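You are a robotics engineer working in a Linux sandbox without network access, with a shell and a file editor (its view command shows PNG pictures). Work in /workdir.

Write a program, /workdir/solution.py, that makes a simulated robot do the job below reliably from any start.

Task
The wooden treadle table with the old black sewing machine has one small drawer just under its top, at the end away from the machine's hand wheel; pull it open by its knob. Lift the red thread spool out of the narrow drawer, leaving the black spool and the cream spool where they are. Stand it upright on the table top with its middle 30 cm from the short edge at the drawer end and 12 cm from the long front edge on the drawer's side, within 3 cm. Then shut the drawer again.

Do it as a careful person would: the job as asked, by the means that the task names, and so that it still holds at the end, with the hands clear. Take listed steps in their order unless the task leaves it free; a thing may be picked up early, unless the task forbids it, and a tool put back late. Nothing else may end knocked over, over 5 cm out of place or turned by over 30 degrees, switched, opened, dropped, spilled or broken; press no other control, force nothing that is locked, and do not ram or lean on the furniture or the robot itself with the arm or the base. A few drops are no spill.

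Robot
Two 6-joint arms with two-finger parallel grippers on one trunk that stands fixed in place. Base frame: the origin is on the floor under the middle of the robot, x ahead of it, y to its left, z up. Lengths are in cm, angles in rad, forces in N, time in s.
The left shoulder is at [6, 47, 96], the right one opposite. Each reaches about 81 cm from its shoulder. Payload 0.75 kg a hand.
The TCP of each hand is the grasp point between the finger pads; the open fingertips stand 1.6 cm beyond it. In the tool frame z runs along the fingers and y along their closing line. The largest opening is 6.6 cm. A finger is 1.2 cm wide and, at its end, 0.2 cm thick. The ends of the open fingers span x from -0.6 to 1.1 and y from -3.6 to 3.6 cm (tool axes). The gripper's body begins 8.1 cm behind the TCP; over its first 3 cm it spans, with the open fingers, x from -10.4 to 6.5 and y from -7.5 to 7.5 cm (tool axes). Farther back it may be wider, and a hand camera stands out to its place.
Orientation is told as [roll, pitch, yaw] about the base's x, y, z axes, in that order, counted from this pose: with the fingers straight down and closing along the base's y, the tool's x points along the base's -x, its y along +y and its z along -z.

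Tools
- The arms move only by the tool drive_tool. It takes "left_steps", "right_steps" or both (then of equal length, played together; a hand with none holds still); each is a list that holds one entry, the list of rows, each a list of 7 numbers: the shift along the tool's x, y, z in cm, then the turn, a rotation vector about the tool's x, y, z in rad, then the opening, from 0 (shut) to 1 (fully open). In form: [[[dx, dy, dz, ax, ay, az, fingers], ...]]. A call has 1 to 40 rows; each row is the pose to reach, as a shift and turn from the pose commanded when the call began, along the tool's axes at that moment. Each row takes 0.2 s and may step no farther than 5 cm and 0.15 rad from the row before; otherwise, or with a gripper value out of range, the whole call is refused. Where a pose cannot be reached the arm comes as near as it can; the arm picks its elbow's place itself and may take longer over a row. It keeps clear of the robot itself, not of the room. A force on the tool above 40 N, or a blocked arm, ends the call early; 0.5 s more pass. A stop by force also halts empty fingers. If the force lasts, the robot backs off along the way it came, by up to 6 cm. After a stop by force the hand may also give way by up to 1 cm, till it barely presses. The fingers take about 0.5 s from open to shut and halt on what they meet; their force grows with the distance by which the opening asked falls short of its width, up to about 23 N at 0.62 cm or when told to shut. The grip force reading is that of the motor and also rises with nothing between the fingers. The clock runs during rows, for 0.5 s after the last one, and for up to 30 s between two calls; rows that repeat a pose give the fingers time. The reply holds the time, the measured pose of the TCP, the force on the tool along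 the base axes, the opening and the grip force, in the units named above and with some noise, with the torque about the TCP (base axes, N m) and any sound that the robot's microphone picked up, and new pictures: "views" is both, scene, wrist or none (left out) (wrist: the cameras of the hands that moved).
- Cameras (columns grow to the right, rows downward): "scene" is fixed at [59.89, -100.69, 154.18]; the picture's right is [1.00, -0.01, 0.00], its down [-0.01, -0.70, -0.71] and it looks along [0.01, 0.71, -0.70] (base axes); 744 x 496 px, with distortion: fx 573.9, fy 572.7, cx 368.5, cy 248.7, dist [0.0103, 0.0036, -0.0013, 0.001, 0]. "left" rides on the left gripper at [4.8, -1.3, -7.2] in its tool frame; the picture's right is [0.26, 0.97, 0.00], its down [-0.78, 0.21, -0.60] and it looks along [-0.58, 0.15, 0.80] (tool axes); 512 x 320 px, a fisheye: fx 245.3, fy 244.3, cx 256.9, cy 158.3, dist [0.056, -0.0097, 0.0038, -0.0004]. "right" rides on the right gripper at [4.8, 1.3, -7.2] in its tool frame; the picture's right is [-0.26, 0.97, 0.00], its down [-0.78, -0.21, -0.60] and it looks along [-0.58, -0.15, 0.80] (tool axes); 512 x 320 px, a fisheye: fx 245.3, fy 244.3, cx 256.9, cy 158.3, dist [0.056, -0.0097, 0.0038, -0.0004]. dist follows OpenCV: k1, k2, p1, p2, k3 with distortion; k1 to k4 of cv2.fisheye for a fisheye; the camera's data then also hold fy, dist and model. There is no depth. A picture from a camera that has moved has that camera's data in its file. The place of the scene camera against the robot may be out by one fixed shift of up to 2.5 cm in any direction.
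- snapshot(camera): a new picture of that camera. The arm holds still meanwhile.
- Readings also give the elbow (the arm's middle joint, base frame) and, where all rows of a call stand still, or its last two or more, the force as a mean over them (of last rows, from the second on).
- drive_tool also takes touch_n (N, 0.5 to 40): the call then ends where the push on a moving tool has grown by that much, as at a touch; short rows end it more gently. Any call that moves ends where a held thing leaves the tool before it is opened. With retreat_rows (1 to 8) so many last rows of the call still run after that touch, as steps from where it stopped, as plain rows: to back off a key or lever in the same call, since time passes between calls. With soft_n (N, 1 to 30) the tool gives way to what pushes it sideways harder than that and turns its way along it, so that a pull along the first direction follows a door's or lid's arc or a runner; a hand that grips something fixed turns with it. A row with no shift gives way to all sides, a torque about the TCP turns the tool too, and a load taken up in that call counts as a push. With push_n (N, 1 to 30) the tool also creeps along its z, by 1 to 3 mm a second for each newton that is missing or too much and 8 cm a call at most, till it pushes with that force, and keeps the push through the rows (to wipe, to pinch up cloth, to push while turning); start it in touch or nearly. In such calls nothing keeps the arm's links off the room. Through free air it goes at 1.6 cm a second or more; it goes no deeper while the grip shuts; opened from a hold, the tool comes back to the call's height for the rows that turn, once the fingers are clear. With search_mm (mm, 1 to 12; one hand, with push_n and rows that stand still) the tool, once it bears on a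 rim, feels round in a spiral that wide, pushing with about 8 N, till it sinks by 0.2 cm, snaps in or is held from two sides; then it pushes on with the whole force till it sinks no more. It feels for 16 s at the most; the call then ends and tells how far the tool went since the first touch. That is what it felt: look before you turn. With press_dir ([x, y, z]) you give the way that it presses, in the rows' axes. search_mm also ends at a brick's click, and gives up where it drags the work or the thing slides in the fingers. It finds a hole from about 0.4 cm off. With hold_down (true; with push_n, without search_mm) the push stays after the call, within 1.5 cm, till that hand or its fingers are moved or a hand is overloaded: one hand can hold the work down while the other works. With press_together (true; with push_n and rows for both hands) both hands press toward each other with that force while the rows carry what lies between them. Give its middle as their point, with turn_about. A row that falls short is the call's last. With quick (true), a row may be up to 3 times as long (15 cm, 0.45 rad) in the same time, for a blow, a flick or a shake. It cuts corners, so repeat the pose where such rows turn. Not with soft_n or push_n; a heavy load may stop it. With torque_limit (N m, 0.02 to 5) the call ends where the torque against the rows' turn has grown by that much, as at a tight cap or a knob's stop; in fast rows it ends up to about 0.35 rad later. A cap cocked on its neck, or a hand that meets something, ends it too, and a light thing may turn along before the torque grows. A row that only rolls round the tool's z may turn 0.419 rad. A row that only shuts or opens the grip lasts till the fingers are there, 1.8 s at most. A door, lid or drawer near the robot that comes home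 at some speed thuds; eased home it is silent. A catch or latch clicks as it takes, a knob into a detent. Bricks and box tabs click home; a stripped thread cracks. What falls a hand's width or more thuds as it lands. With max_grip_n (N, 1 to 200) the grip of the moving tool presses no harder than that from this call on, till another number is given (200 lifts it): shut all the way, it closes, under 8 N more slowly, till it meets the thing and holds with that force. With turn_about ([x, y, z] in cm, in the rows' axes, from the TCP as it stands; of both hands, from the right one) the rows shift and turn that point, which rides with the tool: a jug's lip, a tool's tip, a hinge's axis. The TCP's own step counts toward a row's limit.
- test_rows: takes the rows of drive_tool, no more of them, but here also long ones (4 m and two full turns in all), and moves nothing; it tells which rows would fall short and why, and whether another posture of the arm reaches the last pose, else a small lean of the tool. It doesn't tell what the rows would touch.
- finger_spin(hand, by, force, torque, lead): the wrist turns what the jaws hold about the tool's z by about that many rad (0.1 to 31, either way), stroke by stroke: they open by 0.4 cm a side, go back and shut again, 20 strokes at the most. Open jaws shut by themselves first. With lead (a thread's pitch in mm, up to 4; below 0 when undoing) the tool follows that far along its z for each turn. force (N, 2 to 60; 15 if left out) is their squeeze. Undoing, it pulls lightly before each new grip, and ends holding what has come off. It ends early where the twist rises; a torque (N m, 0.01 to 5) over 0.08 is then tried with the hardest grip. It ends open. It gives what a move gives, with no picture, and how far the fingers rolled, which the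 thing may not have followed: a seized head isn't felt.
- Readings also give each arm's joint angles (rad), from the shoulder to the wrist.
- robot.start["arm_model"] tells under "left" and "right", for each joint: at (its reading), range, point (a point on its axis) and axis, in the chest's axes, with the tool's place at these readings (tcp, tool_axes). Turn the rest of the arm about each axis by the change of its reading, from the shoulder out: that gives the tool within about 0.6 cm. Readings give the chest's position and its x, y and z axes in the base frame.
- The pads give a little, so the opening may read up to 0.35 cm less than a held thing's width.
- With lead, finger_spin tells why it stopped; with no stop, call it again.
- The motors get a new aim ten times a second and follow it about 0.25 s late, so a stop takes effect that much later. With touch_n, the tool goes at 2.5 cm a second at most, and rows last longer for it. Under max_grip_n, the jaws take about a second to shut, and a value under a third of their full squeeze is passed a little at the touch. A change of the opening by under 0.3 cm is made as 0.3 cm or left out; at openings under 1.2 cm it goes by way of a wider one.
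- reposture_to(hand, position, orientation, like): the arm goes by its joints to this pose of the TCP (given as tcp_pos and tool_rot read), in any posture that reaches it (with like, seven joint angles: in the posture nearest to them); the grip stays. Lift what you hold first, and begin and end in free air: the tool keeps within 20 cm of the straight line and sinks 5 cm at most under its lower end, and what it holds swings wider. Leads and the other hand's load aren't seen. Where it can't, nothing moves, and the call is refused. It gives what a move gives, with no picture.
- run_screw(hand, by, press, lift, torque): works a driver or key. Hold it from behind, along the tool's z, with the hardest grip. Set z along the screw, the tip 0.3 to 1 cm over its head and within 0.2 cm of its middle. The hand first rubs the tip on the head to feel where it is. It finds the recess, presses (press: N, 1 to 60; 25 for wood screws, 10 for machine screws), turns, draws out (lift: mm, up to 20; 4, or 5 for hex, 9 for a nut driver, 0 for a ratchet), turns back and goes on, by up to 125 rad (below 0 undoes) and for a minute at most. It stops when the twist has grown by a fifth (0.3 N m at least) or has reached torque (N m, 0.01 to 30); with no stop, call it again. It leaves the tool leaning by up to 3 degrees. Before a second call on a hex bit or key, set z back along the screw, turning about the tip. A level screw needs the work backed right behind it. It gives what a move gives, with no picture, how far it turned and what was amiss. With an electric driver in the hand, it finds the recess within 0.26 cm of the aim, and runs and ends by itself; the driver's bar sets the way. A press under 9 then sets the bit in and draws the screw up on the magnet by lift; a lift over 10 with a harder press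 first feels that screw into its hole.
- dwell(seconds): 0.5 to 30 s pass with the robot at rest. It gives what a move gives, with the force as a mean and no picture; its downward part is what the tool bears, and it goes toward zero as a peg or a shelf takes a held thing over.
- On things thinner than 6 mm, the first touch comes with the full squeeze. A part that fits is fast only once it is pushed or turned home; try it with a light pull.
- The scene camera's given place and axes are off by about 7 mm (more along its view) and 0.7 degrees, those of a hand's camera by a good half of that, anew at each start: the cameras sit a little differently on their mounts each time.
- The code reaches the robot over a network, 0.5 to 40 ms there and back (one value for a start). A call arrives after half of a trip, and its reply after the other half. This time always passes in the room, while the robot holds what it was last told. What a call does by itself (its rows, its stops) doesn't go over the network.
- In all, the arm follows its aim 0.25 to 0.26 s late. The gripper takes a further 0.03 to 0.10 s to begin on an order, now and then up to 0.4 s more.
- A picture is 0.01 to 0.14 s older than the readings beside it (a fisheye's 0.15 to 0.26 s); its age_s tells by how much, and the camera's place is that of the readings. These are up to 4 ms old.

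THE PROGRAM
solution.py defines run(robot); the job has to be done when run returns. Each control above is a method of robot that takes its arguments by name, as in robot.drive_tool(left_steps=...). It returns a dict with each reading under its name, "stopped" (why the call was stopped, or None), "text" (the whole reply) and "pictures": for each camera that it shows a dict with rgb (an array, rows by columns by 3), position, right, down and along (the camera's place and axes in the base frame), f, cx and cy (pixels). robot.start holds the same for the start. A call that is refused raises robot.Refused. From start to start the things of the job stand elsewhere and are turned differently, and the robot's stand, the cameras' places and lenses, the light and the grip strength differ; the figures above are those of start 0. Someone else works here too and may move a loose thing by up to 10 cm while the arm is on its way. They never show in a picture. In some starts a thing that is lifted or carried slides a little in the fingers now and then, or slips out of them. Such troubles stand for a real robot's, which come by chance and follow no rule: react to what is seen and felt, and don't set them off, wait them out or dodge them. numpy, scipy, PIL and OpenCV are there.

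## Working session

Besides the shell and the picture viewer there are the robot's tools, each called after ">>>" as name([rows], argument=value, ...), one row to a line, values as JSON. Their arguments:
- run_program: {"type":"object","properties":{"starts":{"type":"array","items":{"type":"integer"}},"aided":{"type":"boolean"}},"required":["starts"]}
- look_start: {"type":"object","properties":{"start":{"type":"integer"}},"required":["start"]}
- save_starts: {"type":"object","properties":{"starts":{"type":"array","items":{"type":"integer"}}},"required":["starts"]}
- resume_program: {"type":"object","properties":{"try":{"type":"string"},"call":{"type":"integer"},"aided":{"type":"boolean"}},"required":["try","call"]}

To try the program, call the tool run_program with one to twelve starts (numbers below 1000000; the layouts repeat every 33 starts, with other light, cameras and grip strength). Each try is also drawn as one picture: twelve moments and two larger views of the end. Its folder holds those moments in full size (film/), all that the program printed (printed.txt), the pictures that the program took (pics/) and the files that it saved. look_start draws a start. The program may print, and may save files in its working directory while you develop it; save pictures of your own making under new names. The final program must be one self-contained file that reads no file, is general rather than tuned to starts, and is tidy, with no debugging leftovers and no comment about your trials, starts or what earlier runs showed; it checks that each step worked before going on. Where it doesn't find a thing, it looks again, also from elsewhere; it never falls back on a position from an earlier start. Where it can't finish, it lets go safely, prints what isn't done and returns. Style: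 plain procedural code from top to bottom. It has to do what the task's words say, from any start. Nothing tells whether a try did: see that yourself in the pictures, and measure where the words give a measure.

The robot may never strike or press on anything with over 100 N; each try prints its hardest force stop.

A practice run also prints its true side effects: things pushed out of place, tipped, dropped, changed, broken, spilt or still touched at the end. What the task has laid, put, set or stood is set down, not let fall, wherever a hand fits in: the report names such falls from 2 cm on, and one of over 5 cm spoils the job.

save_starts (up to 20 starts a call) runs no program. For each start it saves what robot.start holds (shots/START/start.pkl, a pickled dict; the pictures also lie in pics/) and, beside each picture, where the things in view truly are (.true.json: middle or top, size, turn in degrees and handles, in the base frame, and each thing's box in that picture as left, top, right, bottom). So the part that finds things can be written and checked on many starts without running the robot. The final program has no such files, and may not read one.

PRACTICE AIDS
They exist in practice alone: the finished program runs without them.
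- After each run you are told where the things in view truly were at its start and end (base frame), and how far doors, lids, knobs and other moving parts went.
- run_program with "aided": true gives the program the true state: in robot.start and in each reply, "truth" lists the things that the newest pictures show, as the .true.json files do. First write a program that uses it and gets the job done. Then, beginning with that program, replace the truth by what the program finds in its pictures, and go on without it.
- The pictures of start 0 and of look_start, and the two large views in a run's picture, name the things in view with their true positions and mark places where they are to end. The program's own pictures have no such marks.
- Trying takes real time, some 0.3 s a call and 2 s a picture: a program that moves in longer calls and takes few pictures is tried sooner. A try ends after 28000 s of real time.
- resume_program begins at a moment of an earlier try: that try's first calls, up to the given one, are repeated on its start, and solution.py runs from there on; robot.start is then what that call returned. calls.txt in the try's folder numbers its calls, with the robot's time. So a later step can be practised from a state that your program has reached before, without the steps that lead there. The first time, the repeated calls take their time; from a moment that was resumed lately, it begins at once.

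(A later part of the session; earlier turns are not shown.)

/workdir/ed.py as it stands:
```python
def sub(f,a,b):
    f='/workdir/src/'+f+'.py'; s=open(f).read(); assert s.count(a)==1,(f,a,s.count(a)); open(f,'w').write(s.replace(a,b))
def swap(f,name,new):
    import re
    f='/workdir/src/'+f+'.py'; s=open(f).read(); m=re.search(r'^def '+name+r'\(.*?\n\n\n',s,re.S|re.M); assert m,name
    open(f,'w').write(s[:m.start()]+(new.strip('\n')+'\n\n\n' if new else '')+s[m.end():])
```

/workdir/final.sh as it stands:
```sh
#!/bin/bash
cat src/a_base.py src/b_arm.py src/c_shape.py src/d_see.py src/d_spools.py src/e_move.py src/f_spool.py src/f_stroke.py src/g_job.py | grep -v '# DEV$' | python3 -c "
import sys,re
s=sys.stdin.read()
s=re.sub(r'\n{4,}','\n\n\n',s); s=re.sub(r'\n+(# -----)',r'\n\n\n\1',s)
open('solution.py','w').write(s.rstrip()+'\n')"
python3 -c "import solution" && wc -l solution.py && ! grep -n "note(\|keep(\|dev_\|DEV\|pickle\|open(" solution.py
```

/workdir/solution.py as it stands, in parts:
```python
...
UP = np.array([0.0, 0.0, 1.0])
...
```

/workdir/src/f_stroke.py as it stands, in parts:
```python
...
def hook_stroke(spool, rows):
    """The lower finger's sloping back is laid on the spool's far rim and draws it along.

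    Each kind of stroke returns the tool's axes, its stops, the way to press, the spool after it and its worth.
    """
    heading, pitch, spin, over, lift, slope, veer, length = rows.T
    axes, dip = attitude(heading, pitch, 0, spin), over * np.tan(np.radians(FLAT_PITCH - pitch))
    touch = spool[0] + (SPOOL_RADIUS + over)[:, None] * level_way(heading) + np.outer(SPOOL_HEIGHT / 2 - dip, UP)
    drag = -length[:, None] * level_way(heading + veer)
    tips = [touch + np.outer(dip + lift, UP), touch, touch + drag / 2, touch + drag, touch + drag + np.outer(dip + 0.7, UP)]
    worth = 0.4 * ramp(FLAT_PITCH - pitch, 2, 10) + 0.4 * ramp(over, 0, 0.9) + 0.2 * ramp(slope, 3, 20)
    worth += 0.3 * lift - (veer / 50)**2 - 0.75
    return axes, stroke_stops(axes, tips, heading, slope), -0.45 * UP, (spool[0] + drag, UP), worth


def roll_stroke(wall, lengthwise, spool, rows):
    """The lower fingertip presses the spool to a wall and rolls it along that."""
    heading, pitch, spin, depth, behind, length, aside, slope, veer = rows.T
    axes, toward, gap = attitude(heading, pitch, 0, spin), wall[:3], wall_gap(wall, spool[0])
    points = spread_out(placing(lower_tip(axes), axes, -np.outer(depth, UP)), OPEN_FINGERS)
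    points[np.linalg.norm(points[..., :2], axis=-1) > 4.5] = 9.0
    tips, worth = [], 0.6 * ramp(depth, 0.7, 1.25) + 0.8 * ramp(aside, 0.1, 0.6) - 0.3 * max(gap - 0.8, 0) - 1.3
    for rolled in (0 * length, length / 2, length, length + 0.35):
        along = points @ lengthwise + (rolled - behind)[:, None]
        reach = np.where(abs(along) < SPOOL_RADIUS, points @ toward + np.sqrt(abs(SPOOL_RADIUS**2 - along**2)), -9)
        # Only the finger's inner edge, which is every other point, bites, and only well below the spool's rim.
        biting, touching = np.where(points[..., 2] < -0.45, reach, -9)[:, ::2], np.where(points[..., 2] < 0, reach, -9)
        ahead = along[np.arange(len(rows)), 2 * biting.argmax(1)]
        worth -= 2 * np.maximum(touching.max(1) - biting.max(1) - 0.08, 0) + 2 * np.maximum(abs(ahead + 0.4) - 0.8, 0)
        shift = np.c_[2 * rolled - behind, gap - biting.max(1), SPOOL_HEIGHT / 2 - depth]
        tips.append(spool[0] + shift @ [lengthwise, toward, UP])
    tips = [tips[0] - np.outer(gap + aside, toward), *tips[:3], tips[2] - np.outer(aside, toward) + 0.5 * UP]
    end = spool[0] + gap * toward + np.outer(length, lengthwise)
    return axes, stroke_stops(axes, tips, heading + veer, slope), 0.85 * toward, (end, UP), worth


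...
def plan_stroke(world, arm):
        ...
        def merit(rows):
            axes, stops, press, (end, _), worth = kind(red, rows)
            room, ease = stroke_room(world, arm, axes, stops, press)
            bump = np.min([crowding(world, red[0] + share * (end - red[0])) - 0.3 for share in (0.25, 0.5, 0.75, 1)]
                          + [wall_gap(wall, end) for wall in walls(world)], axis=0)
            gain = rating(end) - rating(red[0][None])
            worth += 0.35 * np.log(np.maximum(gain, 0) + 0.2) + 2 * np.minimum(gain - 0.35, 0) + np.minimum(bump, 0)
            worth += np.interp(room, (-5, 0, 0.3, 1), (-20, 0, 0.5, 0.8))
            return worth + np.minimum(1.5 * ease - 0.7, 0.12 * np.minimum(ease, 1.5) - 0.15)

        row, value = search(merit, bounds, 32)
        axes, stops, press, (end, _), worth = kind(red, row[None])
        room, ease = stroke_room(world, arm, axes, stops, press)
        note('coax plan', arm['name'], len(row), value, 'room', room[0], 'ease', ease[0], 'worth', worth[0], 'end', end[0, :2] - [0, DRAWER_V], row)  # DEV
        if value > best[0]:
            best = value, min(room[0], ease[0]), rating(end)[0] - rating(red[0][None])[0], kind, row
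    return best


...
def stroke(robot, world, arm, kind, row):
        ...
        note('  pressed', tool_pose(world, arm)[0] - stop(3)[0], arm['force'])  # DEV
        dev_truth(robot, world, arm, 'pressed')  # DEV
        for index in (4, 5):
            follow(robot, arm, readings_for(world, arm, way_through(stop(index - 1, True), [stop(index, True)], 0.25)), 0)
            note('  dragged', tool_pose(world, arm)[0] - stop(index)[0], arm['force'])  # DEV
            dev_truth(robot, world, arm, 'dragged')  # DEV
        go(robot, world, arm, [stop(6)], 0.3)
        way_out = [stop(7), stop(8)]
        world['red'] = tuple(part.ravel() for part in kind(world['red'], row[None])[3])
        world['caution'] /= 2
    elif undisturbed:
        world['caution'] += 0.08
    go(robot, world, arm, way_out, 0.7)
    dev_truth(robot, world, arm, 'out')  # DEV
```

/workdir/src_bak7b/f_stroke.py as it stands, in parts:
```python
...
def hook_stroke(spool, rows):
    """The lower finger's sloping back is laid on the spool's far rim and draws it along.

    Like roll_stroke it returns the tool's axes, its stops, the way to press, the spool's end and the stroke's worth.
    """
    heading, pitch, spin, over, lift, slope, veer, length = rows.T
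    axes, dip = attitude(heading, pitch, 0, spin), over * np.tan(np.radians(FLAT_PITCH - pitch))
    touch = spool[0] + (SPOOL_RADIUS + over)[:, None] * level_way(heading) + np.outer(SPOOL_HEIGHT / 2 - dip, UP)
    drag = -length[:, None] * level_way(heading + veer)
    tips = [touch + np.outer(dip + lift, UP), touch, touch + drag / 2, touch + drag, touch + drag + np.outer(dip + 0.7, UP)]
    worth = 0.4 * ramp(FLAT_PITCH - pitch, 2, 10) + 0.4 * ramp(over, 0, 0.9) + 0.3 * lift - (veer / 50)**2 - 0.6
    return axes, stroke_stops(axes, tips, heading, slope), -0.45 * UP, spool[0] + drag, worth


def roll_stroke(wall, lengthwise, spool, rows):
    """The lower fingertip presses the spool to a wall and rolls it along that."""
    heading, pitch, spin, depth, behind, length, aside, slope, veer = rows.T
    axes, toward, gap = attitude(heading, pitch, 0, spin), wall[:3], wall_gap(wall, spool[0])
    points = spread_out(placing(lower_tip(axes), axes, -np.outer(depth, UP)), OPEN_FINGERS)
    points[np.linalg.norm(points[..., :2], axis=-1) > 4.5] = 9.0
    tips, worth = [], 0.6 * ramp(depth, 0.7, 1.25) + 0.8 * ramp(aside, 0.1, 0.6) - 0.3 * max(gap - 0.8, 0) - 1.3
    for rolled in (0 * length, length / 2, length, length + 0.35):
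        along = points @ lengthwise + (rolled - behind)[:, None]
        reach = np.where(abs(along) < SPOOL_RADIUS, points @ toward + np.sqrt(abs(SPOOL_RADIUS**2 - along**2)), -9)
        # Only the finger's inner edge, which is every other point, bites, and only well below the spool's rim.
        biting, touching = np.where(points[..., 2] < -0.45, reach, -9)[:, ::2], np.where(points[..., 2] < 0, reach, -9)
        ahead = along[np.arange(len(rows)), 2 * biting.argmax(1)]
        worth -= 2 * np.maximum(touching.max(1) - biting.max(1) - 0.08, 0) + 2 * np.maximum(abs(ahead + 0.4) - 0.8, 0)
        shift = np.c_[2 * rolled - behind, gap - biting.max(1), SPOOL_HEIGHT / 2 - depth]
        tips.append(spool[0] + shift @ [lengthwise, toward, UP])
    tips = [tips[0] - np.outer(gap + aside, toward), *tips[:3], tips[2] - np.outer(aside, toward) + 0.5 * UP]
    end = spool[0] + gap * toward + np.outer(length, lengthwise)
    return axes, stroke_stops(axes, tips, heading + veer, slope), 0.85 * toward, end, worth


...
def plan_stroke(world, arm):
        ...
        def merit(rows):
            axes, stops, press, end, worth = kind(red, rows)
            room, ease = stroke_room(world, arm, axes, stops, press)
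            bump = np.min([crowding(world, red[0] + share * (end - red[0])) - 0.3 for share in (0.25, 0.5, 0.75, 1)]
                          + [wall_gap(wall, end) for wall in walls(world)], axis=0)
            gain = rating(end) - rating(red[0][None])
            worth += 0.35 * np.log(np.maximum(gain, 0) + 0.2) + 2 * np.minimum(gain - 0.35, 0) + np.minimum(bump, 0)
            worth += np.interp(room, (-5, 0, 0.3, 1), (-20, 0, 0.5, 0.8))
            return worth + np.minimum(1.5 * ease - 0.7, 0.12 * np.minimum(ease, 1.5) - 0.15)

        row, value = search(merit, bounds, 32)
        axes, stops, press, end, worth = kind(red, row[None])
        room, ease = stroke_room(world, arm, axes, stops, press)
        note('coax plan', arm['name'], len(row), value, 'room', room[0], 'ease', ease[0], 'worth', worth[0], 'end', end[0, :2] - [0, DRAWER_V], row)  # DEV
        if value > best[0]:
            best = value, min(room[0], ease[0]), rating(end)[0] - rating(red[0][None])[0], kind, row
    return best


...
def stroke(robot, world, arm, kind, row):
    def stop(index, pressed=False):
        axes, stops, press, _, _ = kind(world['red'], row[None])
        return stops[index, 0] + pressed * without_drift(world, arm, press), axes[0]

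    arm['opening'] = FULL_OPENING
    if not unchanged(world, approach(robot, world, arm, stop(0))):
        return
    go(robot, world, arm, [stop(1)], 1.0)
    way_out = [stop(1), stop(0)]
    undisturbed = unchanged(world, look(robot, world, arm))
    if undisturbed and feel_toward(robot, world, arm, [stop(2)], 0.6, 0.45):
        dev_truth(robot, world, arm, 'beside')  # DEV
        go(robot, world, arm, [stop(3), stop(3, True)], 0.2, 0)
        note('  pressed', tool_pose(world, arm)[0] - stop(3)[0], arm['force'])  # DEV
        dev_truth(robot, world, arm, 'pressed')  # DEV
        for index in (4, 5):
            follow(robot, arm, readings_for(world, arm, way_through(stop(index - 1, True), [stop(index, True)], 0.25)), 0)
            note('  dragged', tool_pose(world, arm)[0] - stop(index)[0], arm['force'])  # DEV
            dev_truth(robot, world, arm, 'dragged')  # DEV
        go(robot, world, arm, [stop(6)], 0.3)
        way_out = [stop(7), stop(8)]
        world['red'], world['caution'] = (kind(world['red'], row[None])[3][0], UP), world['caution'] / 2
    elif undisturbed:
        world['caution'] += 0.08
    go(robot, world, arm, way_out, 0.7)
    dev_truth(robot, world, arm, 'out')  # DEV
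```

```bash
cd /workdir && PYTHONPATH=. python3 - <<'E'
from ed import *
sub('f_stroke','''    Each kind of stroke returns the tool's axes, its stops, the way to press, the spool after it and its worth.''','''    Like roll_stroke it returns the tool's axes, its stops, the way to press, the spool's end and the stroke's worth.''')
sub('f_stroke','''-0.45 * UP, (spool[0] + drag, UP), worth''','''-0.45 * UP, spool[0] + drag, worth''')
sub('f_stroke','''0.85 * toward, (end, UP), worth''','''0.85 * toward, end, worth''')
sub('f_stroke','''            axes, stops, press, (end, _), worth = kind(red, rows)''','''            axes, stops, press, end, worth = kind(red, rows)''')
sub('f_stroke','''        axes, stops, press, (end, _), worth = kind(red, row[None])''','''        axes, stops, press, end, worth = kind(red, row[None])''')
sub('f_stroke','''        world['red'] = tuple(part.ravel() for part in kind(world['red'], row[None])[3])
        world['caution'] /= 2
''','''        world['red'], world['caution'] = (kind(world['red'], row[None])[3][0], UP), world['caution'] / 2
''')
E
diff src/f_stroke.py src_bak7b/f_stroke.py; ./final.sh; sed -n 420,800p solution.py
```

```text
61,62c61
<     worth = 0.4 * ramp(FLAT_PITCH - pitch, 2, 10) + 0.4 * ramp(over, 0, 0.9) + 0.2 * ramp(slope, 3, 20)
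<     worth += 0.3 * lift - (veer / 50)**2 - 0.75
---
>     worth = 0.4 * ramp(FLAT_PITCH - pitch, 2, 10) + 0.4 * ramp(over, 0, 0.9) + 0.3 * lift - (veer / 50)**2 - 0.6
1663 solution.py
                ends[:, a] += [0.5, -0.5]
                ends[:, b], ends[:, c], inward[b], inward[c] = box[i, b], box[j, c], 1 - 2 * i, 1 - 2 * j
                rows.append(straight(*ends, counts[a], inside * inward, channel, ON_DRAWER))
    return rows


def knob_outline(pulled, eye):
    """The part of the knob's outline that has the dark panel behind it."""
    middle, rounding = KNOB - [pulled, 0, 0], 0.4
    toward = unit(eye - middle)
    across = unit(np.cross(toward, (0, 1, 0)))
    angles = np.linspace(0, 2 * np.pi, 20, endpoint=False)[:, None]
    outward = np.cos(angles) * across + np.sin(angles) * np.cross(toward, across)
    normal = unit(outward + toward * KNOB_RADIUS / np.linalg.norm(eye - middle))
    points = middle + rounding * normal + (KNOB_RADIUS - rounding) * unit(normal * [0, 1, 1])
    points[:, 0] += (0.5 - rounding) * np.sign(normal[:, 0])
    behind = eye + (points - eye) * (PANEL[0, 0] - pulled - eye[0]) / (points[:, :1] - eye[0])
    backed = (box_gap(behind, PANEL - [pulled, 0, 0]) < 0.01) & (eye[0] < middle[0] - 2)
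    return edge(points, np.cross(toward, outward), -outward, LIGHT, ON_DRAWER)[backed]


def table_edges(pulled, eye):
    a, depth, length = VENEER_INSET, TABLE_DEPTH, TABLE_LENGTH
    panel = np.vstack(box_outline(PANEL - [pulled, 0, 0], eye, (0, 14, 8), -1, LIGHT))
    # The panel's top edge has a glint; it is clear only with the open drawer behind it.
    rows = [knob_outline(pulled, eye), panel[(panel[:, 2] < PANEL[1, 2]) | (eye[2] > 1 and pulled > 6)]]
    if eye[2] > 0.6:
        rows += [straight((a, -1.5, 0), (a, -25, 0), 24, (1, 0, 0), WARM),
                 straight((a, -27, 0), (a, 2 - length, 0), 20, (1, 0, 0), WARM),
                 straight((1.5, -a, 0), (depth - 2, -a, 0), 28, (0, -1, 0), WARM),
                 straight((depth - a, -1.5, 0), (depth - a, -20, 0), 10, (-1, 0, 0), WARM),
                 straight((2, a - length, 0), (depth - 2, a - length, 0), 14, (0, 1, 0), WARM)]
    if eye[0] < -1:
        rows.append(straight((0.44, -1, -1.75), (0.44, -4.5, -1.75), 6, -UP, LIGHT))
    if pulled > 4:
        box = np.array([[PANEL[1, 0] - pulled, DRAWER_V - WALL_OUTER, WALL_BOTTOM],
                        [2.0, DRAWER_V + WALL_OUTER, WALL_TOP]])
        rows += box_outline(box, eye, (int(pulled), 0, 0), 1, WARM)
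    return np.vstack(rows)


def hidden(world, eye, points, spools, margin=0.0):
    """Which points the furniture or these spools hide; the margin is added round the top."""
    ray = points - eye
    ray[abs(ray) < 1e-9] = 1e-9
    near = 1 - 0.3 / np.linalg.norm(ray, axis=-1)
    result = np.zeros(points.shape[:-1], bool)
    for box in (TOP + [[-margin], [margin]], MACHINE, *drawer_boxes(world['pulled'])):
        a, b = (box[0] + 0.12 - eye) / ray, (box[1] - 0.12 - eye) / ray
        enter, leave = np.minimum(a, b).max(-1), np.maximum(a, b).min(-1)
        result |= (enter < leave) & (leave > 0) & (enter < near)
    for middle, axis in spools:
        start, along = (eye - middle) @ axis, ray @ axis + 1e-9
        offset, across = eye - middle - start * axis, ray - along[..., None] * axis
        square = (across**2).sum(-1) + 1e-9
        closest = -(across @ offset) / square
        half = np.sqrt(np.maximum(closest**2 - (offset @ offset - (SPOOL_RADIUS + 0.1)**2) / square, 0))
        a, b = (-SPOOL_HEIGHT / 2 - start) / along, (SPOOL_HEIGHT / 2 - start) / along
        enter = np.maximum(closest - half, np.minimum(a, b))
        result |= (enter < np.minimum(closest + half, np.maximum(a, b))) & (enter > 0) & (enter < near)
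    return result


def clear_in(view, uv):
    return in_picture(view, uv, 5) & (sample(view['covered'], uv) < 0.1)


def edge_normals(view, eye, edges):
    uv = pixels(view, eye, edges[..., :3])
    normal = unit(pixels(view, eye, edges[..., :3] + 0.05 * edges[..., 3:6]) - uv)[..., ::-1] * [1, -1]
    higher = pixels(view, eye, edges[..., :3] + 0.05 * edges[..., 6:9]) - uv
    return uv, normal * np.sign((normal * higher).sum(-1, keepdims=True))


def seek_edges(view, uv, normal, channel, reach):
    """Offset along each normal to the best rise of its channel, and the height of that rise."""
    steps = np.arange(-reach - 2, reach + 2.01, 0.5)
    line = uv[:, None] + steps[:, None] * normal[:, None]
    beside = 1.2 * normal[:, None, ::-1] * [1, -1]
    index = np.arange(len(uv))
    profile = sum(sample(view['channels'], line + k * beside) for k in (-1, 0, 1))[index, :, channel.astype(int)] / 3
    rise, steps = profile[:, 6:] - profile[:, :-6], steps[3:-3]
    best = 1 + np.argmax((rise * np.exp(-0.5 * (steps / reach)**2))[:, 1:-1], 1)
    for _ in range(2):
        here = rise[index, best]
        best = np.clip(best + (rise[index, best + 1] > here) - (rise[index, best - 1] > here), 1, len(steps) - 2)
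    a, b, c = rise[index, best - 1], rise[index, best], rise[index, best + 1]
    return steps[best] + 0.25 * np.clip((a - c) / np.minimum(a - 2 * b + c, -1e-6), -2, 2), b


def fit_edges(view, eye, edges, doubt, start, reaches):
    """Fit the camera's pose (six figures) and the drawer's pull to the edges.

    The changes are doubt @ z, where z is expected within one of zero.
    Returns z, how many points lie on an edge of the picture, and the covariance of z.
    """
    def placed(z):
        x, rows = doubt @ z, edges.copy()
        rows[edges[:, 10] == ON_DRAWER, 0] -= x[6]
        return nudge(eye, x), rows

    def project(z):
        pose, rows = placed(z)
        return pixels(view, pose, rows[:, :3])

    z = start
    for reach in reaches:
        uv, normal = edge_normals(view, *placed(z))
        offset, rise = seek_edges(view, uv, normal, edges[:, 9], reach)
        trust = ramp(rise, 4, 16) * clear_in(view, uv)
        slopes = np.array([((project(z + 1e-3 * e) - uv) * normal).sum(1) / 1e-3 for e in np.eye(7)]).T
        noise, step = max(1.0, reach / 5), np.zeros(7)
        for width in (4, 2, 1, 1, 1):
            miss = (offset - slopes @ step) / noise
            weight = trust / (1 + (miss / width)**2) / (1.5 * noise)**2
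            system = slopes.T @ (slopes * weight[:, None]) + np.eye(7)
            step = np.linalg.solve(system, slopes.T @ (weight * offset) - z)
        z = z + step
    return z, (trust * (abs(miss) < 1.5)).sum(), np.linalg.inv(system)


def fit_view(world, view, eye, covariance, tries):
    """The best fit from several starting guesses: the changes, the share of edges matched, the covariance."""
    rng, doubt = np.random.default_rng(0), np.linalg.cholesky(covariance)

    def edges_from(position):
        rows = table_edges(world['pulled'], position)
        return rows[~hidden(world, position, rows[:, :3], world['others'] + ([world['red']] if world['red'] else []))]

    edges, fits = edges_from(eye[0]), []
    for i in range(tries):
        start = rng.normal(size=7) * (i > 1)
        z, matched, _ = fit_edges(view, eye, edges, doubt, start, (24, 14, 8, 4, 3) if i % 2 else (10, 5, 3))
        fits.append((matched - z @ z / 2, i, z))
    z = max(fits)[2]
    edges = edges_from(eye[0] + (doubt @ z)[:3])
    z, matched, spread = fit_edges(view, eye, edges, doubt, z, (5, 3, 3))
    showing = clear_in(view, pixels(view, nudge(eye, doubt @ z), edges[:, :3])).sum()
    return doubt @ z, matched / max(showing, 30), doubt @ spread @ doubt.T


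def fit_mount(view, mount):
    """The camera's pose on the hand, from the outline of the fully open fingertips."""
    rows = []
    for side in (-1, 1):
        a, b = np.array([-0.155, side * 3.287, 1.6]), np.array([0.779, side * 3.287, 1.6])
        c = b + [0, side * 0.294, 0]
        inner, outer = np.array([-0.353, side * 0.095, -1]), np.array([0.217, side * 0.38, -1])
        rows += [straight(a + 0.2 * (b - a), a + 0.8 * (b - a), 6, (0, -side / 2, 1), LIGHT),
                 straight(a + 0.3 * inner, a + 3 * inner, 12, (-1, -side, 0), LIGHT),
                 straight(c + 0.3 * outer, c + 3 * outer, 12, (1, side, 1), LIGHT)]
    edges, light, guesses = np.vstack(rows), view['channels'][..., LIGHT].copy(), []
    shifts = np.stack(np.meshgrid(np.arange(-36.0, 37, 2), np.arange(-36.0, 37, 2)), -1).reshape(-1, 1, 2)
    for nearer in np.arange(-0.24, 0.25, 0.03):
        position = mount[0] + nearer * (FINGERTIP - mount[0])
        uv, normal = edge_normals(view, (position, mount[1]), edges)
        contrast = sample(light, uv + shifts + 3 * normal) - sample(light, uv + shifts - 3 * normal)
        scores = np.clip(contrast, -10, 30).sum(1)
        aside = mount[1][:, :2] @ shifts[np.argmax(scores), 0] * np.linalg.norm(FINGERTIP - position) / view['f']
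        guesses.append((scores.max() - 400 * abs(nearer), position - aside - mount[0]))
    doubt = np.array([0.5] * 3 + [0.004] * 3 + [1e-3])
    start = np.r_[max(guesses, key=lambda guess: guess[0])[1], np.zeros(4)] / doubt
    return nudge(mount, doubt * fit_edges(view, mount, edges, np.diag(doubt), start, (6, 4, 3, 3))[0])


# ---------------------------------------------------------------- finding the spools

def arc(radius, level, count, spread=np.pi):
    """Points on a spool, each with its outward side, in the axes: toward the camera, across, along the spool."""
    angles = (np.arange(count) + 0.5) * 2 * spread / count - spread
    outward = np.c_[np.cos(angles), np.sin(angles), np.zeros(count)]
    return np.c_[radius * outward + level * UP, outward]


SPOOL_RIMS = np.vstack([arc(SPOOL_RADIUS, 2.5, 20), arc(SPOOL_RADIUS, 2.1, 6, 1.0),
                        arc(THREAD_RADIUS, -2.1, 6, 1.0), arc(SPOOL_RADIUS, -2.5, 6, 1.2)])
SPOOL_HOLE = np.vstack([arc(0.12, 2.5, 3), arc(0.55, 2.5, 6)])
SPOOL_THREAD = np.vstack([arc(THREAD_RADIUS, level, 3, 1.1) for level in (-1.85, -1.4, -0.5, 0.5, 1.2, 1.6)])
SPOOL_WOOD = np.vstack([arc(SPOOL_RADIUS, 2.3, 3, 1.1), arc(SPOOL_RADIUS, -2.3, 3, 1.1), arc(1.0, 2.5, 3)])


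def spool_signs(world, view, middles, axes, known, reach):
    """For each of these places: how well the view shows a spool's outline there, and how much red thread."""
    eye = view['eye']
    offset = eye[0] - middles
    axes = axes * np.sign((offset * axes).sum(1, keepdims=True))
    across = unit(np.cross(axes, offset))
    frames = np.stack([np.cross(across, axes), across, axes], 1)
    aside, above = (frames[:, 0] * offset).sum(1)[:, None], (axes * offset).sum(1)[:, None]
    lean = np.minimum(THREAD_RADIUS / aside, 0.95) * np.ones(12)
    outward = np.stack([lean, np.sqrt(1 - lean**2) * np.repeat([-1, 1], 6), 0 * lean], -1)
    sides = np.concatenate([THREAD_RADIUS * outward + np.tile(np.linspace(-1.8, 1.8, 6), 2)[:, None] * UP, outward], -1)

    def shown(local):
        points = middles[:, None] + local[..., :3] @ frames
        uv = pixels(view, eye, points)
        share = (2.5 - local[..., 2]) / np.maximum(above - local[..., 2], 1e-3)
        shaded = np.hypot(local[..., 0] + share * (aside - local[..., 0]), local[..., 1] * (1 - share)) < SPOOL_RADIUS + 0.1
        shaded = np.where(local[..., 2] < 2, shaded, above < 3)
        return points, uv, clear_in(view, uv) & ~hidden(world, eye[0], points, known, 0.15) & ~shaded

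    outline = 0.0
    for local, tangents in ((SPOOL_RIMS, np.cross(UP, SPOOL_RIMS[:, 3:]) @ frames), (sides, axes[:, None])):
        points, uv, seen = shown(local)
        tangent = reach * unit(pixels(view, eye, points + 0.05 * tangents) - uv)
        normal = tangent[..., ::-1] * [1, -1]
        crosswise, lengthwise = [np.linalg.norm(sample(view['tones'], uv + step) - sample(view['tones'], uv - step), axis=-1)
                                 for step in (normal, tangent)]
        outline += (seen * ((crosswise - lengthwise) / (crosswise + lengthwise + 8) - 0.15)).sum(1)
    _, uv, seen = shown(SPOOL_HOLE)
    light = sample(view['tones'], uv)[..., 0]
    dark = np.sort(light[:, 3:], 1)[:, 1] / light[:, :3].mean(1)
    outline += seen.all(1) * (8 * ramp(dark, 1.0, 1.5) - 1)
    thread = 0.0
    for local, weight in ((SPOOL_THREAD, 1), (SPOOL_WOOD, -1)):
        _, uv, seen = shown(local)
        thread += weight * (seen * (ramp(sample(view['red'], uv), 0.03, 0.22) - 0.15)).sum(1)
    return outline, thread


def best_spool(world, views, middles, axes, known, reach, red=True):
    """The likeliest of these places for the red spool or for another one, its score, and its share of red thread."""
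    axes = np.broadcast_to(axes, middles.shape)
    outline, thread = np.sum([spool_signs(world, view, middles, axes, known, reach) for view in views], axis=0)
    score = outline + (0.7 * thread if red else -0.7 * np.maximum(thread, 0))
    for middle, _ in known:
        score[np.linalg.norm(middles - middle, axis=1) < 2.8] = -99
    best = np.argmax(score)
    return (middles[best], axes[best]), score[best], thread[best]


def level_grid(low, high, level, step):
    ticks = [np.arange(a, b + 1e-6, step) for a, b in zip(low, high)]
    return np.stack(np.meshgrid(*ticks, [level]), -1).reshape(-1, 3)


def drawer_grid(world, level, step):
    room = WALL_INNER - SPOOL_RADIUS + 0.2
    return level_grid((DRAWER_FRONT + 1.3 - world['pulled'], DRAWER_V - room),
                      (DRAWER_BACK - 1.3 - world['pulled'], DRAWER_V + room), level, step)


def refine_spool(world, views, spool, known, span=0.3, red=True):
    for span, step, reach in ((span, 0.1, 3.0), (0.12, 0.03, 1.5)):
        middles = level_grid(spool[0][:2] - span, spool[0][:2] + span, spool[0][2], step)
        axes = [spool[1]] if upright(spool[1]) else turn(np.linspace(-step, step, 5)[:, None] * UP) @ spool[1]
        fit = max((best_spool(world, views, middles, axis, known, reach, red) for axis in axes), key=lambda fit: fit[1])
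        spool = fit[0]
    return fit


def find_standing(world, views):
    """The spools that stand in the drawer, each with its score and how red it is."""
    found, grid = [], drawer_grid(world, STANDING_LEVEL, 0.25)
    for _ in range(3):
        known, red = [spool for spool, _, _ in found], not any(map(is_red, found))
        spool, score, _ = best_spool(world, views, grid, UP, known, 3.5, red)
        if score > 6:
            found.append(refine_spool(world, views, spool, known, red=red))
    return found


def find_red_on(world, views, grid, known):
    """The red spool, standing or lying where the views are reddest over this grid on a surface."""
    points, redness = grid[None] + SPOOL_RADIUS * UP, 0.0
    for view in views:
        uv = pixels(view, view['eye'], points)
        patches = cv2.blur(ramp(view['red'], 0.18, 0.33), (13, 13))
        redness += sample(patches, uv) * clear_in(view, uv) * ~hidden(world, view['eye'][0], points, known)
    place, fits = grid[np.argmax(redness)], []
    for axis in (UP, *level_way(np.arange(0.0, 180, 12))):
        middles = level_grid(place[:2] - 3.3, place[:2] + 3.3, place[2] + half_height(axis), 0.3)
        fits.append(best_spool(world, views, middles, axis, known, 3.5))
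    return refine_spool(world, views, max(fits, key=likelihood)[0], known)


def likelihood(fit):
    """A half hidden spool is taken to stand unless it looks much more like a lying one."""
    return fit[1] + 6 * upright(fit[0][1])


def is_red(fit):
    return fit[1] + fit[2] > 20 and fit[2] > 4


# ---------------------------------------------------------------- knowing where the hands are

# What the looks estimate: the table's place and heading, the drawer's pull, and each arm's joint offsets.
PULL, OFFSETS = 4, {'left': slice(5, 11), 'right': slice(11, 17)}
FIRST_DOUBT = np.array([2.5, 2.5, 0.3, 0.012, 0.1] + [0.02, 0.018, 0.025, 0.04, 0.035, 0.035] * 2)


def new_arm(robot, name):
    arm = {'name': name, 'lag': USUAL_LAG.copy(), 'opening': FULL_OPENING, 'held': None, 'rest': np.zeros(6), 'misses': 0}
    pic = robot.start['pictures'][name]
    take_readings(arm, robot.start)
    arm['mount'] = arm['given mount'] = chain(inverse(arm['read']), camera_pose(pic))
    arm['first view'] = new_view(pic)
    arm['brightest'] = arm['first view']['channels']
    cover_fingers(arm['first view'], arm['mount'], FULL_OPENING)
    anchor(robot, arm, robot.start)
    return arm


def table_pose(state):
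    return state[:3], turn(state[3] * UP)


def modelled_pose(state, name, joints):
    table, (position, axes) = table_pose(state), forward(name, joints + state[OFFSETS[name]])
    return (position - table[0]) @ table[1], table[1].T @ axes


def pose_at(world, arm, joints):
    """Where the tool truly is in the table's frame at these readings; 'rest' is what the model leaves over."""
    return nudge(modelled_pose(world['state'], arm['name'], joints), arm['rest'])


def tool_pose(world, arm):
    return pose_at(world, arm, arm['joints'])


def readings_for(world, arm, poses):
    """The joint readings at which the tool has these stacked poses."""
    table, (positions, axes) = table_pose(world['state']), nudge(poses, -arm['rest'])
    joints, spare = joints_for(arm['name'], (carry(table, positions), table[1] @ axes))
    joints[:, 2] += 0.05 * np.minimum(spare - 0.3, 0)
    return joints - world['state'][OFFSETS[arm['name']]]


def set_pull(world, pulled, doubt):
    world['pulled'] = world['state'][PULL] = float(np.clip(pulled, 0, DRAWER_TRAVEL))
    world['covariance'][PULL, :] = world['covariance'][:, PULL] = 0
    world['covariance'][PULL, PULL] = doubt**2


def look(robot, world, arm):
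    """Fit a picture from the hand to the furniture, and learn from it where things are.

    Returns the view, with the camera's pose and whether the picture fitted.
    """
    name, state = arm['name'], world['state']
    view = new_view(robot.snapshot(camera=name)['pictures'][name])
    if arm['width'] > FULL_OPENING - 0.03:
        # The fingers are dark, so their outline is clearest in the brightest of all such pictures.
        arm['brightest'] = np.maximum(arm['brightest'], view['channels'])
        arm['mount'] = fit_mount(dict(view, channels=arm['brightest']), arm['given mount'])
    cover_fingers(view, arm['mount'], arm['width'])

    def eye_at(guess):
        return chain(modelled_pose(guess, name, arm['joints']), arm['mount'])

    eye, covariance = eye_at(state), world['covariance']
    covariance[OFFSETS[name], OFFSETS[name]] += 0.002**2 * np.eye(6)
    slopes = np.array([np.r_[difference(eye_at(state + 1e-4 * e), eye) / 1e-4, e[PULL]] for e in np.eye(len(state))]).T
    expected = np.diag(np.square([0.2] * 3 + [0.008] * 3 + [1e-3]))
    expected += slopes @ covariance @ slopes.T
    sure = expected[0, 0] < 1
    x, share, spread = fit_view(world, view, eye, expected, 12 if sure else 50)
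    view['fits'], view['eye'] = share > (0.33 if sure else 0.5), chain(tool_pose(world, arm), arm['mount'])
    if not view['fits']:
        return view
    gain = covariance @ slopes.T @ np.linalg.inv(expected)
    state += gain @ x
    covariance -= gain @ (expected - spread) @ gain.T
    world['pulled'] = state[PULL]
    view['eye'] = nudge(eye, x)
    arm['rest'] = difference(chain(view['eye'], inverse(arm['mount'])), modelled_pose(state, name, arm['joints']))
    return view


# ---------------------------------------------------------------- moving about the table

ATTITUDES = np.array([attitude(heading, pitch, roll) for heading in range(-90, 91, 15)
                      for pitch in range(-30, 61, 10) for roll in range(-45, 46, 15)])


def shifted(pose, shift):
    return pose[0] + shift, pose[1]
```

```bash
cd /workdir && sed -n 800,1160p solution.py
```

```text
def raised(pose, height):
    return shifted(pose, max(height - pose[0][2], 0) * UP)


def placing(point, axes, target):
    """The tool pose with these axes that has this point of the tool at the target."""
    return np.asarray(target, float) - (axes @ np.asarray(point, float)[..., None])[..., 0], axes


def stack(poses):
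    return np.array([pose[0] for pose in poses]), np.array([pose[1] for pose in poses])


def way_through(start, stops, step=3.0):
    poses = []
    for stop in stops:
        poses += between(poses[-1] if poses else start, stop, step)
    return stack(poses)


def go(robot, world, arm, stops, step=3.0, learn=3.0):
    """Move the tool along straight lines through these poses."""
    return follow(robot, arm, readings_for(world, arm, way_through(tool_pose(world, arm), stops, step)), learn)


def settle(robot, world, arm, pose, within=0.15, tries=3, learn=3.0):
    for _ in range(tries):
        if np.linalg.norm(difference(pose, tool_pose(world, arm)) * [1, 1, 1, 8, 8, 8]) < within:
            break
        if go(robot, world, arm, [pose], 1.0, learn):
            break


def feel_toward(robot, world, arm, stops, step, give=0.42):
    """Go through these poses in steps, and stop where the hand falls behind. Returns whether it got there.

    The first step is through free air, so a hand that falls behind there is only held by its joints' friction.
    """
    start = tool_pose(world, arm)
    positions, axes = way_through(start, stops, step)
    for index, way in enumerate(unit(np.diff(positions, axis=0, prepend=start[0][None]))):
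        pose = positions[index], axes[index]
        stopped = go(robot, world, arm, [pose], 0.35, 0.3 if index else 3.0)
        if index == 0 and not stopped:
            settle(robot, world, arm, pose, give, 2)
        miss = pose[0] - tool_pose(world, arm)[0]
        if stopped or miss @ way > give or np.linalg.norm(miss) > 2 * give:
            return False
    return True


def set_fingers(robot, arm, opening):
    arm['opening'] = opening
    send(robot, arm, [arm['command']] * 3)


def relax(robot, arm):
    """Stop pressing: command the pose that the tool has."""
    arm['lead'] = arm['lag'].mean(0)
    send(robot, arm, between(arm['command'], forward(arm['name'], arm['joints'] + arm['lead']), 1.0))


def arm_room(world, arm, joints):
    """For each row of readings, the room to the platform and the joints' slack."""
    true = joints + world['state'][OFFSETS[arm['name']]]
    return np.minimum(platform_gap(arm['name'], joints), platform_gap(arm['name'], true)), joint_slack(joints)


def arm_ease(world, arm, poses):
    """One when the arm has just enough room at each of these stacked poses, more when it has more."""
    platform, slack = arm_room(world, arm, readings_for(world, arm, poses))
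    return np.minimum(platform / 1.5, slack / 1.2)


def open_room(world, arm, poses):
    """The room round the empty hand, which is to keep out of the drawer."""
    points = spread_out(poses, hand_points(arm['name'], FULL_OPENING))
    return np.minimum(room_gap(world, points, lid=True), spools_gap(points, [world['red']] if world['red'] else []))


def joint_path(corners, pace=1.0):
    counts = 2 + (abs(np.diff(corners, axis=0)) / [0.05, 0.05, 0.07, 0.11, 0.1, 0.12] / pace).max(1).astype(int)
    return np.vstack([corners[0], *[np.linspace(a, b, n)[1:] for a, b, n in zip(corners, corners[1:], counts)]])


def plan_travel(world, arm, goal):
    """The corners of the joints' path to the goal; two of them are varied till it keeps clear of everything."""
    here, rng = tool_pose(world, arm), np.random.default_rng(0)
    ends = np.array([arm['joints'], readings_for(world, arm, stack([goal]))[0]])

    def rated(places):
        path = joint_path(np.insert(ends, 1, places, axis=0))
        poses = pose_at(world, arm, path)
        gone = np.r_[0, np.cumsum(np.linalg.norm(np.diff(poses[0], axis=0), axis=1))]
        lack = 0.0
        for wanted, room in zip((2.5, 3.0, 1.0), (open_room(world, arm, poses), *arm_room(world, arm, path))):
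            growing = np.minimum(room[0] + 0.03 * wanted * gone, room[-1] + 0.03 * wanted * (gone[-1] - gone))
            lack += np.square(np.maximum(np.minimum(growing - 0.15, wanted) - room, 0)).sum()
        return lack + 0.001 * len(path), lack, places

    guesses = [[shifted(raised(pose, height), -back * pose[1][:, 2]) for pose in (here, goal)]
               for height in (-20, 1, 5, 10, 18) for back in (0, 4)]
    best = min((rated(readings_for(world, arm, stack(guess))) for guess in guesses), key=lambda way: way[0])
    for _ in range(500 if best[1] > 0.03 else 0):
        change = rng.normal(size=(2, 6)) * [0.1, 0.1, 0.12, 0.3, 0.2, 0.3] * rng.uniform(0, 1, (2, 1))**2 * 2
        best = min(best, rated(best[2] + change), key=lambda way: way[0])
    return np.insert(ends, 1, best[2], axis=0)


def travel(robot, world, arm, goal):
    for pace in (1.0, 0.5, 0.3, 0.3, 0.3):
        stopped = follow(robot, arm, joint_path(plan_travel(world, arm, goal), pace))
        if not stopped:
            return
    raise Unfinished('the arm was stopped on its way: ' + stopped)


def park(robot, arm, outward=40):
    name, (position, axes) = arm['name'], arm['read']
    above = np.r_[position[:2], max(position[2], TABLE_HEIGHT + 16)], axes
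    rise = joints_for(name, way_through(arm['read'], [above]))[0]
    parked = joints_for(name, (np.array([32, outward if name == 'left' else -outward, 106.0]), DOWNWARD))[0]
    count = 2 + int(abs(parked - rise[-1]).max() / 0.09)
    follow(robot, arm, np.vstack([rise, np.linspace(rise[-1], parked, count)]))


def look_from(robot, world, arm, eye, sights):
    """Bring the hand's camera to the place eye, turned so that it sees most of these points, and look."""
    poses, view = (eye - ATTITUDES @ arm['mount'][0], ATTITUDES), arm['first view']
    uv = pixels(view, arm['mount'], (np.asarray(sights) - poses[0][:, None]) @ ATTITUDES)
    seen = (clear_in(view, uv) * (2 + in_picture(view, uv, 35)) / 3).mean(1)
    ease = np.minimum(open_room(world, arm, poses) / 1.5, arm_ease(world, arm, poses))
    swing = abs(readings_for(world, arm, poses) - arm['joints']).max(1)
    best = np.argmax(seen + 2 * np.minimum(ease - 1, 0) + 0.1 * np.minimum(ease, 2) - 0.05 * swing)
    if ease[best] < 0.3:
        return None
    arm['opening'] = FULL_OPENING
    travel(robot, world, arm, (poses[0][best], ATTITUDES[best]))
    view = look(robot, world, arm)
    return view if view['fits'] else None


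def take_bearings(robot, world, arm):
    """Look at the table's corner from well above, from two sides."""
    sights = [(0, 3, 0), (0, -12, 0), (0, -28, 0), (15, 0, 0), (30, 0, 0), (-6, -11, -7), KNOB - [world['pulled'], 0, 0]]
    fits = 0
    for eye in ((-15, -15, 23), (-13, -8, 18), (-18, -22, 26), (-18, -4, 26)):
        fits += look_from(robot, world, arm, eye, sights) is not None
        if fits == 2:
            return
    if not fits:
        raise Unfinished("the table was not found in the hand's pictures")


def use_arm(robot, world, name):
    """Make this the working arm, with the other one out of its way."""
    arms = world['arms']
    if world['working'] != name:
        park(robot, arms['left' if name == 'right' else 'right'])
        world['working'] = name
        take_bearings(robot, world, arms[name])
    return arms[name]


def locate_table(robot, world):
    """Find the table in the scene picture; while too little of it shows, move the arms and look again."""
    def fitted(pic):
        eye = chain(inverse(find_table(pic)), camera_pose(pic))
        doubt = np.array([3, 3, 1.5, 0.012, 0.012, 0.025, 0.01])
        x, share, _ = fit_view(world, new_view(pic), eye, np.diag(doubt**2), 30)
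        return share, chain(camera_pose(pic), inverse(nudge(eye, x)))

    fits = [fitted(robot.start['pictures']['scene'])]
    for outward in (40, 22):
        if fits[-1][0] < 0.55:
            for arm in world['arms'].values():
                park(robot, arm, outward)
            fits.append(fitted(robot.snapshot(camera='scene')['pictures']['scene']))
    share, (origin, axes) = max(fits, key=lambda fit: fit[0])
    if share < 0.3:
        raise Unfinished('the table was not found')
    world['state'][:4] = *origin[:2], TABLE_HEIGHT, turn_of(axes)[2]


def approach(robot, world, arm, stand):
    """Go to this pose and look, till the hand is about where it is meant to be."""
    travel(robot, world, arm, stand)
    for _ in range(3):
        view = look(robot, world, arm)
        if not view['fits'] or np.linalg.norm(stand[0] - tool_pose(world, arm)[0]) < 0.9:
            break
        settle(robot, world, arm, stand, tries=1)
    return view


# ---------------------------------------------------------------- the drawer

KNOB_GRIP = np.array([0.3, 0.0, 0.5])


def knob_pose(axes, pulled):
    return placing(KNOB_GRIP, axes, KNOB - [pulled, 0, 0])


def knob_stand(axes, pulled):
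    """Where the hand comes to the knob from. Near the robot there is no room in front of the drawer."""
    back = axes[:, 2] * [np.interp(pulled, (14, 20), (1, 0.2)), 1, 1]
    return shifted(knob_pose(axes, pulled), -5.5 * unit(back))


def plan_slide(world, target, names):
    """The hand and attitude that take the knob farthest toward the target, and how far."""
    stations, best = np.linspace(world['pulled'], target, 10), (-np.inf,)
    for name in names:
        points = hand_points(name, 4.6)
        for pitch in range(15, 51, 5):
            for roll in range(-72, 73, 9):
                axes = attitude(0, pitch, roll)
                poses = stack([place(axes, pulled) for place in (knob_pose, knob_stand) for pulled in stations])
                hand = spread_out(poses, points)
                ease = np.minimum(box_gap(hand, TOP).min(1) / 1.2, arm_ease(world, world['arms'][name], poses))
                ease = np.minimum(ease, box_gap(hand[0], PANEL - [stations[0], 0, 0]).min() / 0.5)
                ease = np.minimum(np.minimum.accumulate(ease[:10]), np.minimum(ease[10:], ease[10]))
                merit = np.arange(10) / 9 + 3 * np.minimum(ease - 1, 0) + 0.15 * np.minimum(ease, 2)
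                merit += 0.2 * (name == world['working']) - 0.001 * abs(roll) + 0.3 * (stations == target)
                far = 2 + np.argmax(merit[2:])
                if merit[far] > best[0]:
                    best = merit[far], name, axes, stations[far]
    return best[1:]


def draw_knob(robot, world, arm, far, to_stop):
    """Slide the drawer by its held knob; the last bit goes in small steps, till it is there or meets its stop."""
    held, start = tool_pose(world, arm), world['pulled']
    way, length = np.sign(far - start), abs(far - start)
    aim, done, resting = 0.0, [-1.0, 0.0], False
    while done[-1] < length + (0.3 if to_stop else -0.3) and not resting:
        near = length - done[-1] < 1.8
        aim += 0.8 if aim == 0 else 0.3 if near else length - done[-1] - 1.2
        stopped = go(robot, world, arm, [shifted(held, [-way * aim, 0, 0])], 0.3 if near or aim < 1 else 0.8, 0)
        done.append(way * (held[0] - tool_pose(world, arm)[0])[0])
        halted = done[-1] - done[-3] < 0.25 or (done[-1] - done[-2] < 0.15 and done[-1] > length - 0.15)
        resting = stopped or (halted and (done[-1] > 0.7 or aim > 1.8)) or arm['width'] < KNOB_RADIUS
    if arm['width'] < KNOB_RADIUS:
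        set_pull(world, start + way * done[-1] / 2, 1 + done[-1] / 3)
    elif to_stop and resting and done[-1] > length - 1.2:
        set_pull(world, far, 0.1)
    else:
        set_pull(world, start + way * done[-1], 0.4)
    relax(robot, arm)


def slide_drawer(robot, world, target):
    """One go at the knob toward the target."""
    name = plan_slide(world, target, HANDS)[0]
    arm = use_arm(robot, world, name)
    _, axes, far = plan_slide(world, target, [name])
    arm['opening'] = FULL_OPENING
    if not approach(robot, world, arm, knob_stand(axes, world['pulled']))['fits']:
        take_bearings(robot, world, arm)
        return
    arm['opening'] = 4.6
    grip = knob_pose(axes, world['pulled'])
    go(robot, world, arm, [shifted(grip, 0.25 * (knob_stand(axes, world['pulled'])[0] - grip[0]))], 1.0)
    settle(robot, world, arm, grip, 0.25)
    set_fingers(robot, arm, 0.0)
    if abs(arm['width'] - 2 * KNOB_RADIUS) < 0.7:
        draw_knob(robot, world, arm, far, far == target)
    set_fingers(robot, arm, 4.6)
    go(robot, world, arm, [knob_stand(axes, world['pulled'])], 1.5)
    set_fingers(robot, arm, FULL_OPENING)
    look(robot, world, arm)


# ---------------------------------------------------------------- looking for the red spool

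def gather_views(robot, world, arm, vantages):
    return [view for view in (look_from(robot, world, arm, *vantage) for vantage in vantages) if view]


def survey_drawer(robot, world, arm, aside):
    """Look into the drawer from several sides and note the spools in it. Returns the red one, or None."""
    def stretch(first, last):
        return [(u, DRAWER_V + v, w) for u in np.linspace(first, last, 5) for v in (-3, 0, 3) for w in (-8.5, -4.3)]

    front, top_edge = DRAWER_FRONT + 1 - world['pulled'], [(0, -5, 0), (0, -18, 0)]
    views = gather_views(robot, world, arm, [((-9, DRAWER_V - 3 * aside, 13), stretch(front, -3) + top_edge),
                                             ((-18, DRAWER_V + 3 * aside, 12), stretch(front + 2, 1) + top_edge),
                                             ((-13 - aside, DRAWER_V + 2, 3.5), stretch(-7, 7)),
                                             ((-12 + aside, DRAWER_V - 2.5, 3.0), stretch(-5, 7))])
    if not views:
        return None
    found = sorted(find_standing(world, views), key=lambda fit: fit[2])
    world['others'] = [fit[0] for fit in sorted(found, key=lambda fit: -fit[1]) if not is_red(fit)][:2]
    fits = found[-1:] + [find_red_on(world, views, drawer_grid(world, DRAWER_FLOOR, 0.5), world['others'])]
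    red = max(fits, key=lambda fit: likelihood(fit) * is_red(fit))
    return red[0] if is_red(red) else None


def survey_top(robot, world, arm, aside):
    """Look over the table's top from two sides. Returns the red spool, or None."""
    sights = [(0, 0, 0), (0, -15, 0), (0, -30, 0), (12, 0, 0), (6, -18, 2), (12, -12, 2), (12, -24, 2), (*GOAL, 2), (14, -36, 2)]
    views = gather_views(robot, world, arm, [((-7, -18 - 4 * aside, 17), sights), ((-7 + 3 * aside, -9, 19), sights)])
    if not views:
        return None
    red = find_red_on(world, views, level_grid((1.5, -50), (22, -1.5), 0.0, 0.5), [])
    return red[0] if is_red(red) else None


def find_red(robot, world, side):
    """Find the red spool, first where it was last, then elsewhere and from other sides."""
    surveys = [survey_top, survey_drawer] if on_top(world['red']) else [survey_drawer, survey_top]
    for aside in (side, -side):
        for survey in surveys:
            red = survey(robot, world, world['arms'][world['working']], aside)
            if red:
                world['red'] = right_way_up(red, world['red'])
                return
    raise Unfinished('the red spool was not found')


def right_way_up(spool, before):
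    """The spool with its axis toward the end that belongs on top; one that fell has that end farther off."""
    if upright(spool[1]) or before is None:
        return spool
    toward_top = spool[0] - before[0] if upright(before[1]) else before[1]
    return spool[0], spool[1] * np.copysign(1, spool[1] @ toward_top)


def on_top(spool):
    return spool is not None and spool[0][2] > 0


def unchanged(world, view):
    """Whether the view has the spools where they were. It refines the red one's place."""
    red, others = world['red'], world['others']
    points = spool_points(red, levels=(-1.5, 0, 1.5, 2.5))
    showing = clear_in(view, pixels(view, view['eye'], points)) & ~hidden(world, view['eye'][0], points, others)
    if showing.mean() > 0.5:
        red, score, _ = refine_spool(world, [view], red, others, 0.7)
        if score < 9:
            return False
        across = np.cross(red[1], np.cross(red[0] - world['red'][0], red[1]))
        red = world['red'][0] + ramp(score, 10, 25) * across, red[1]
    world['red'] = red
    stranger = best_spool(world, [view], drawer_grid(world, STANDING_LEVEL, 0.3), UP, [red, *others], 3.5)
    return on_top(red) or stranger[1] < 16


# ---------------------------------------------------------------- taking and carrying the spool

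CARRY_HEIGHT = 3.6
HEADINGS = np.arange(-174.0, 175, 12)
SPOTS = np.array([[u, v] for u in (5.0, 8.0, GOAL[0]) for v in np.linspace(-10, GOAL[1], 6)])


def search(merit, bounds, rounds=24):
    """The best row of figures within these bounds, found by breeding random ones, and its merit."""
    rng, (low, high) = np.random.default_rng(0), np.array(bounds, float).T
    rows = rng.uniform(low, high, (300, len(low)))
```

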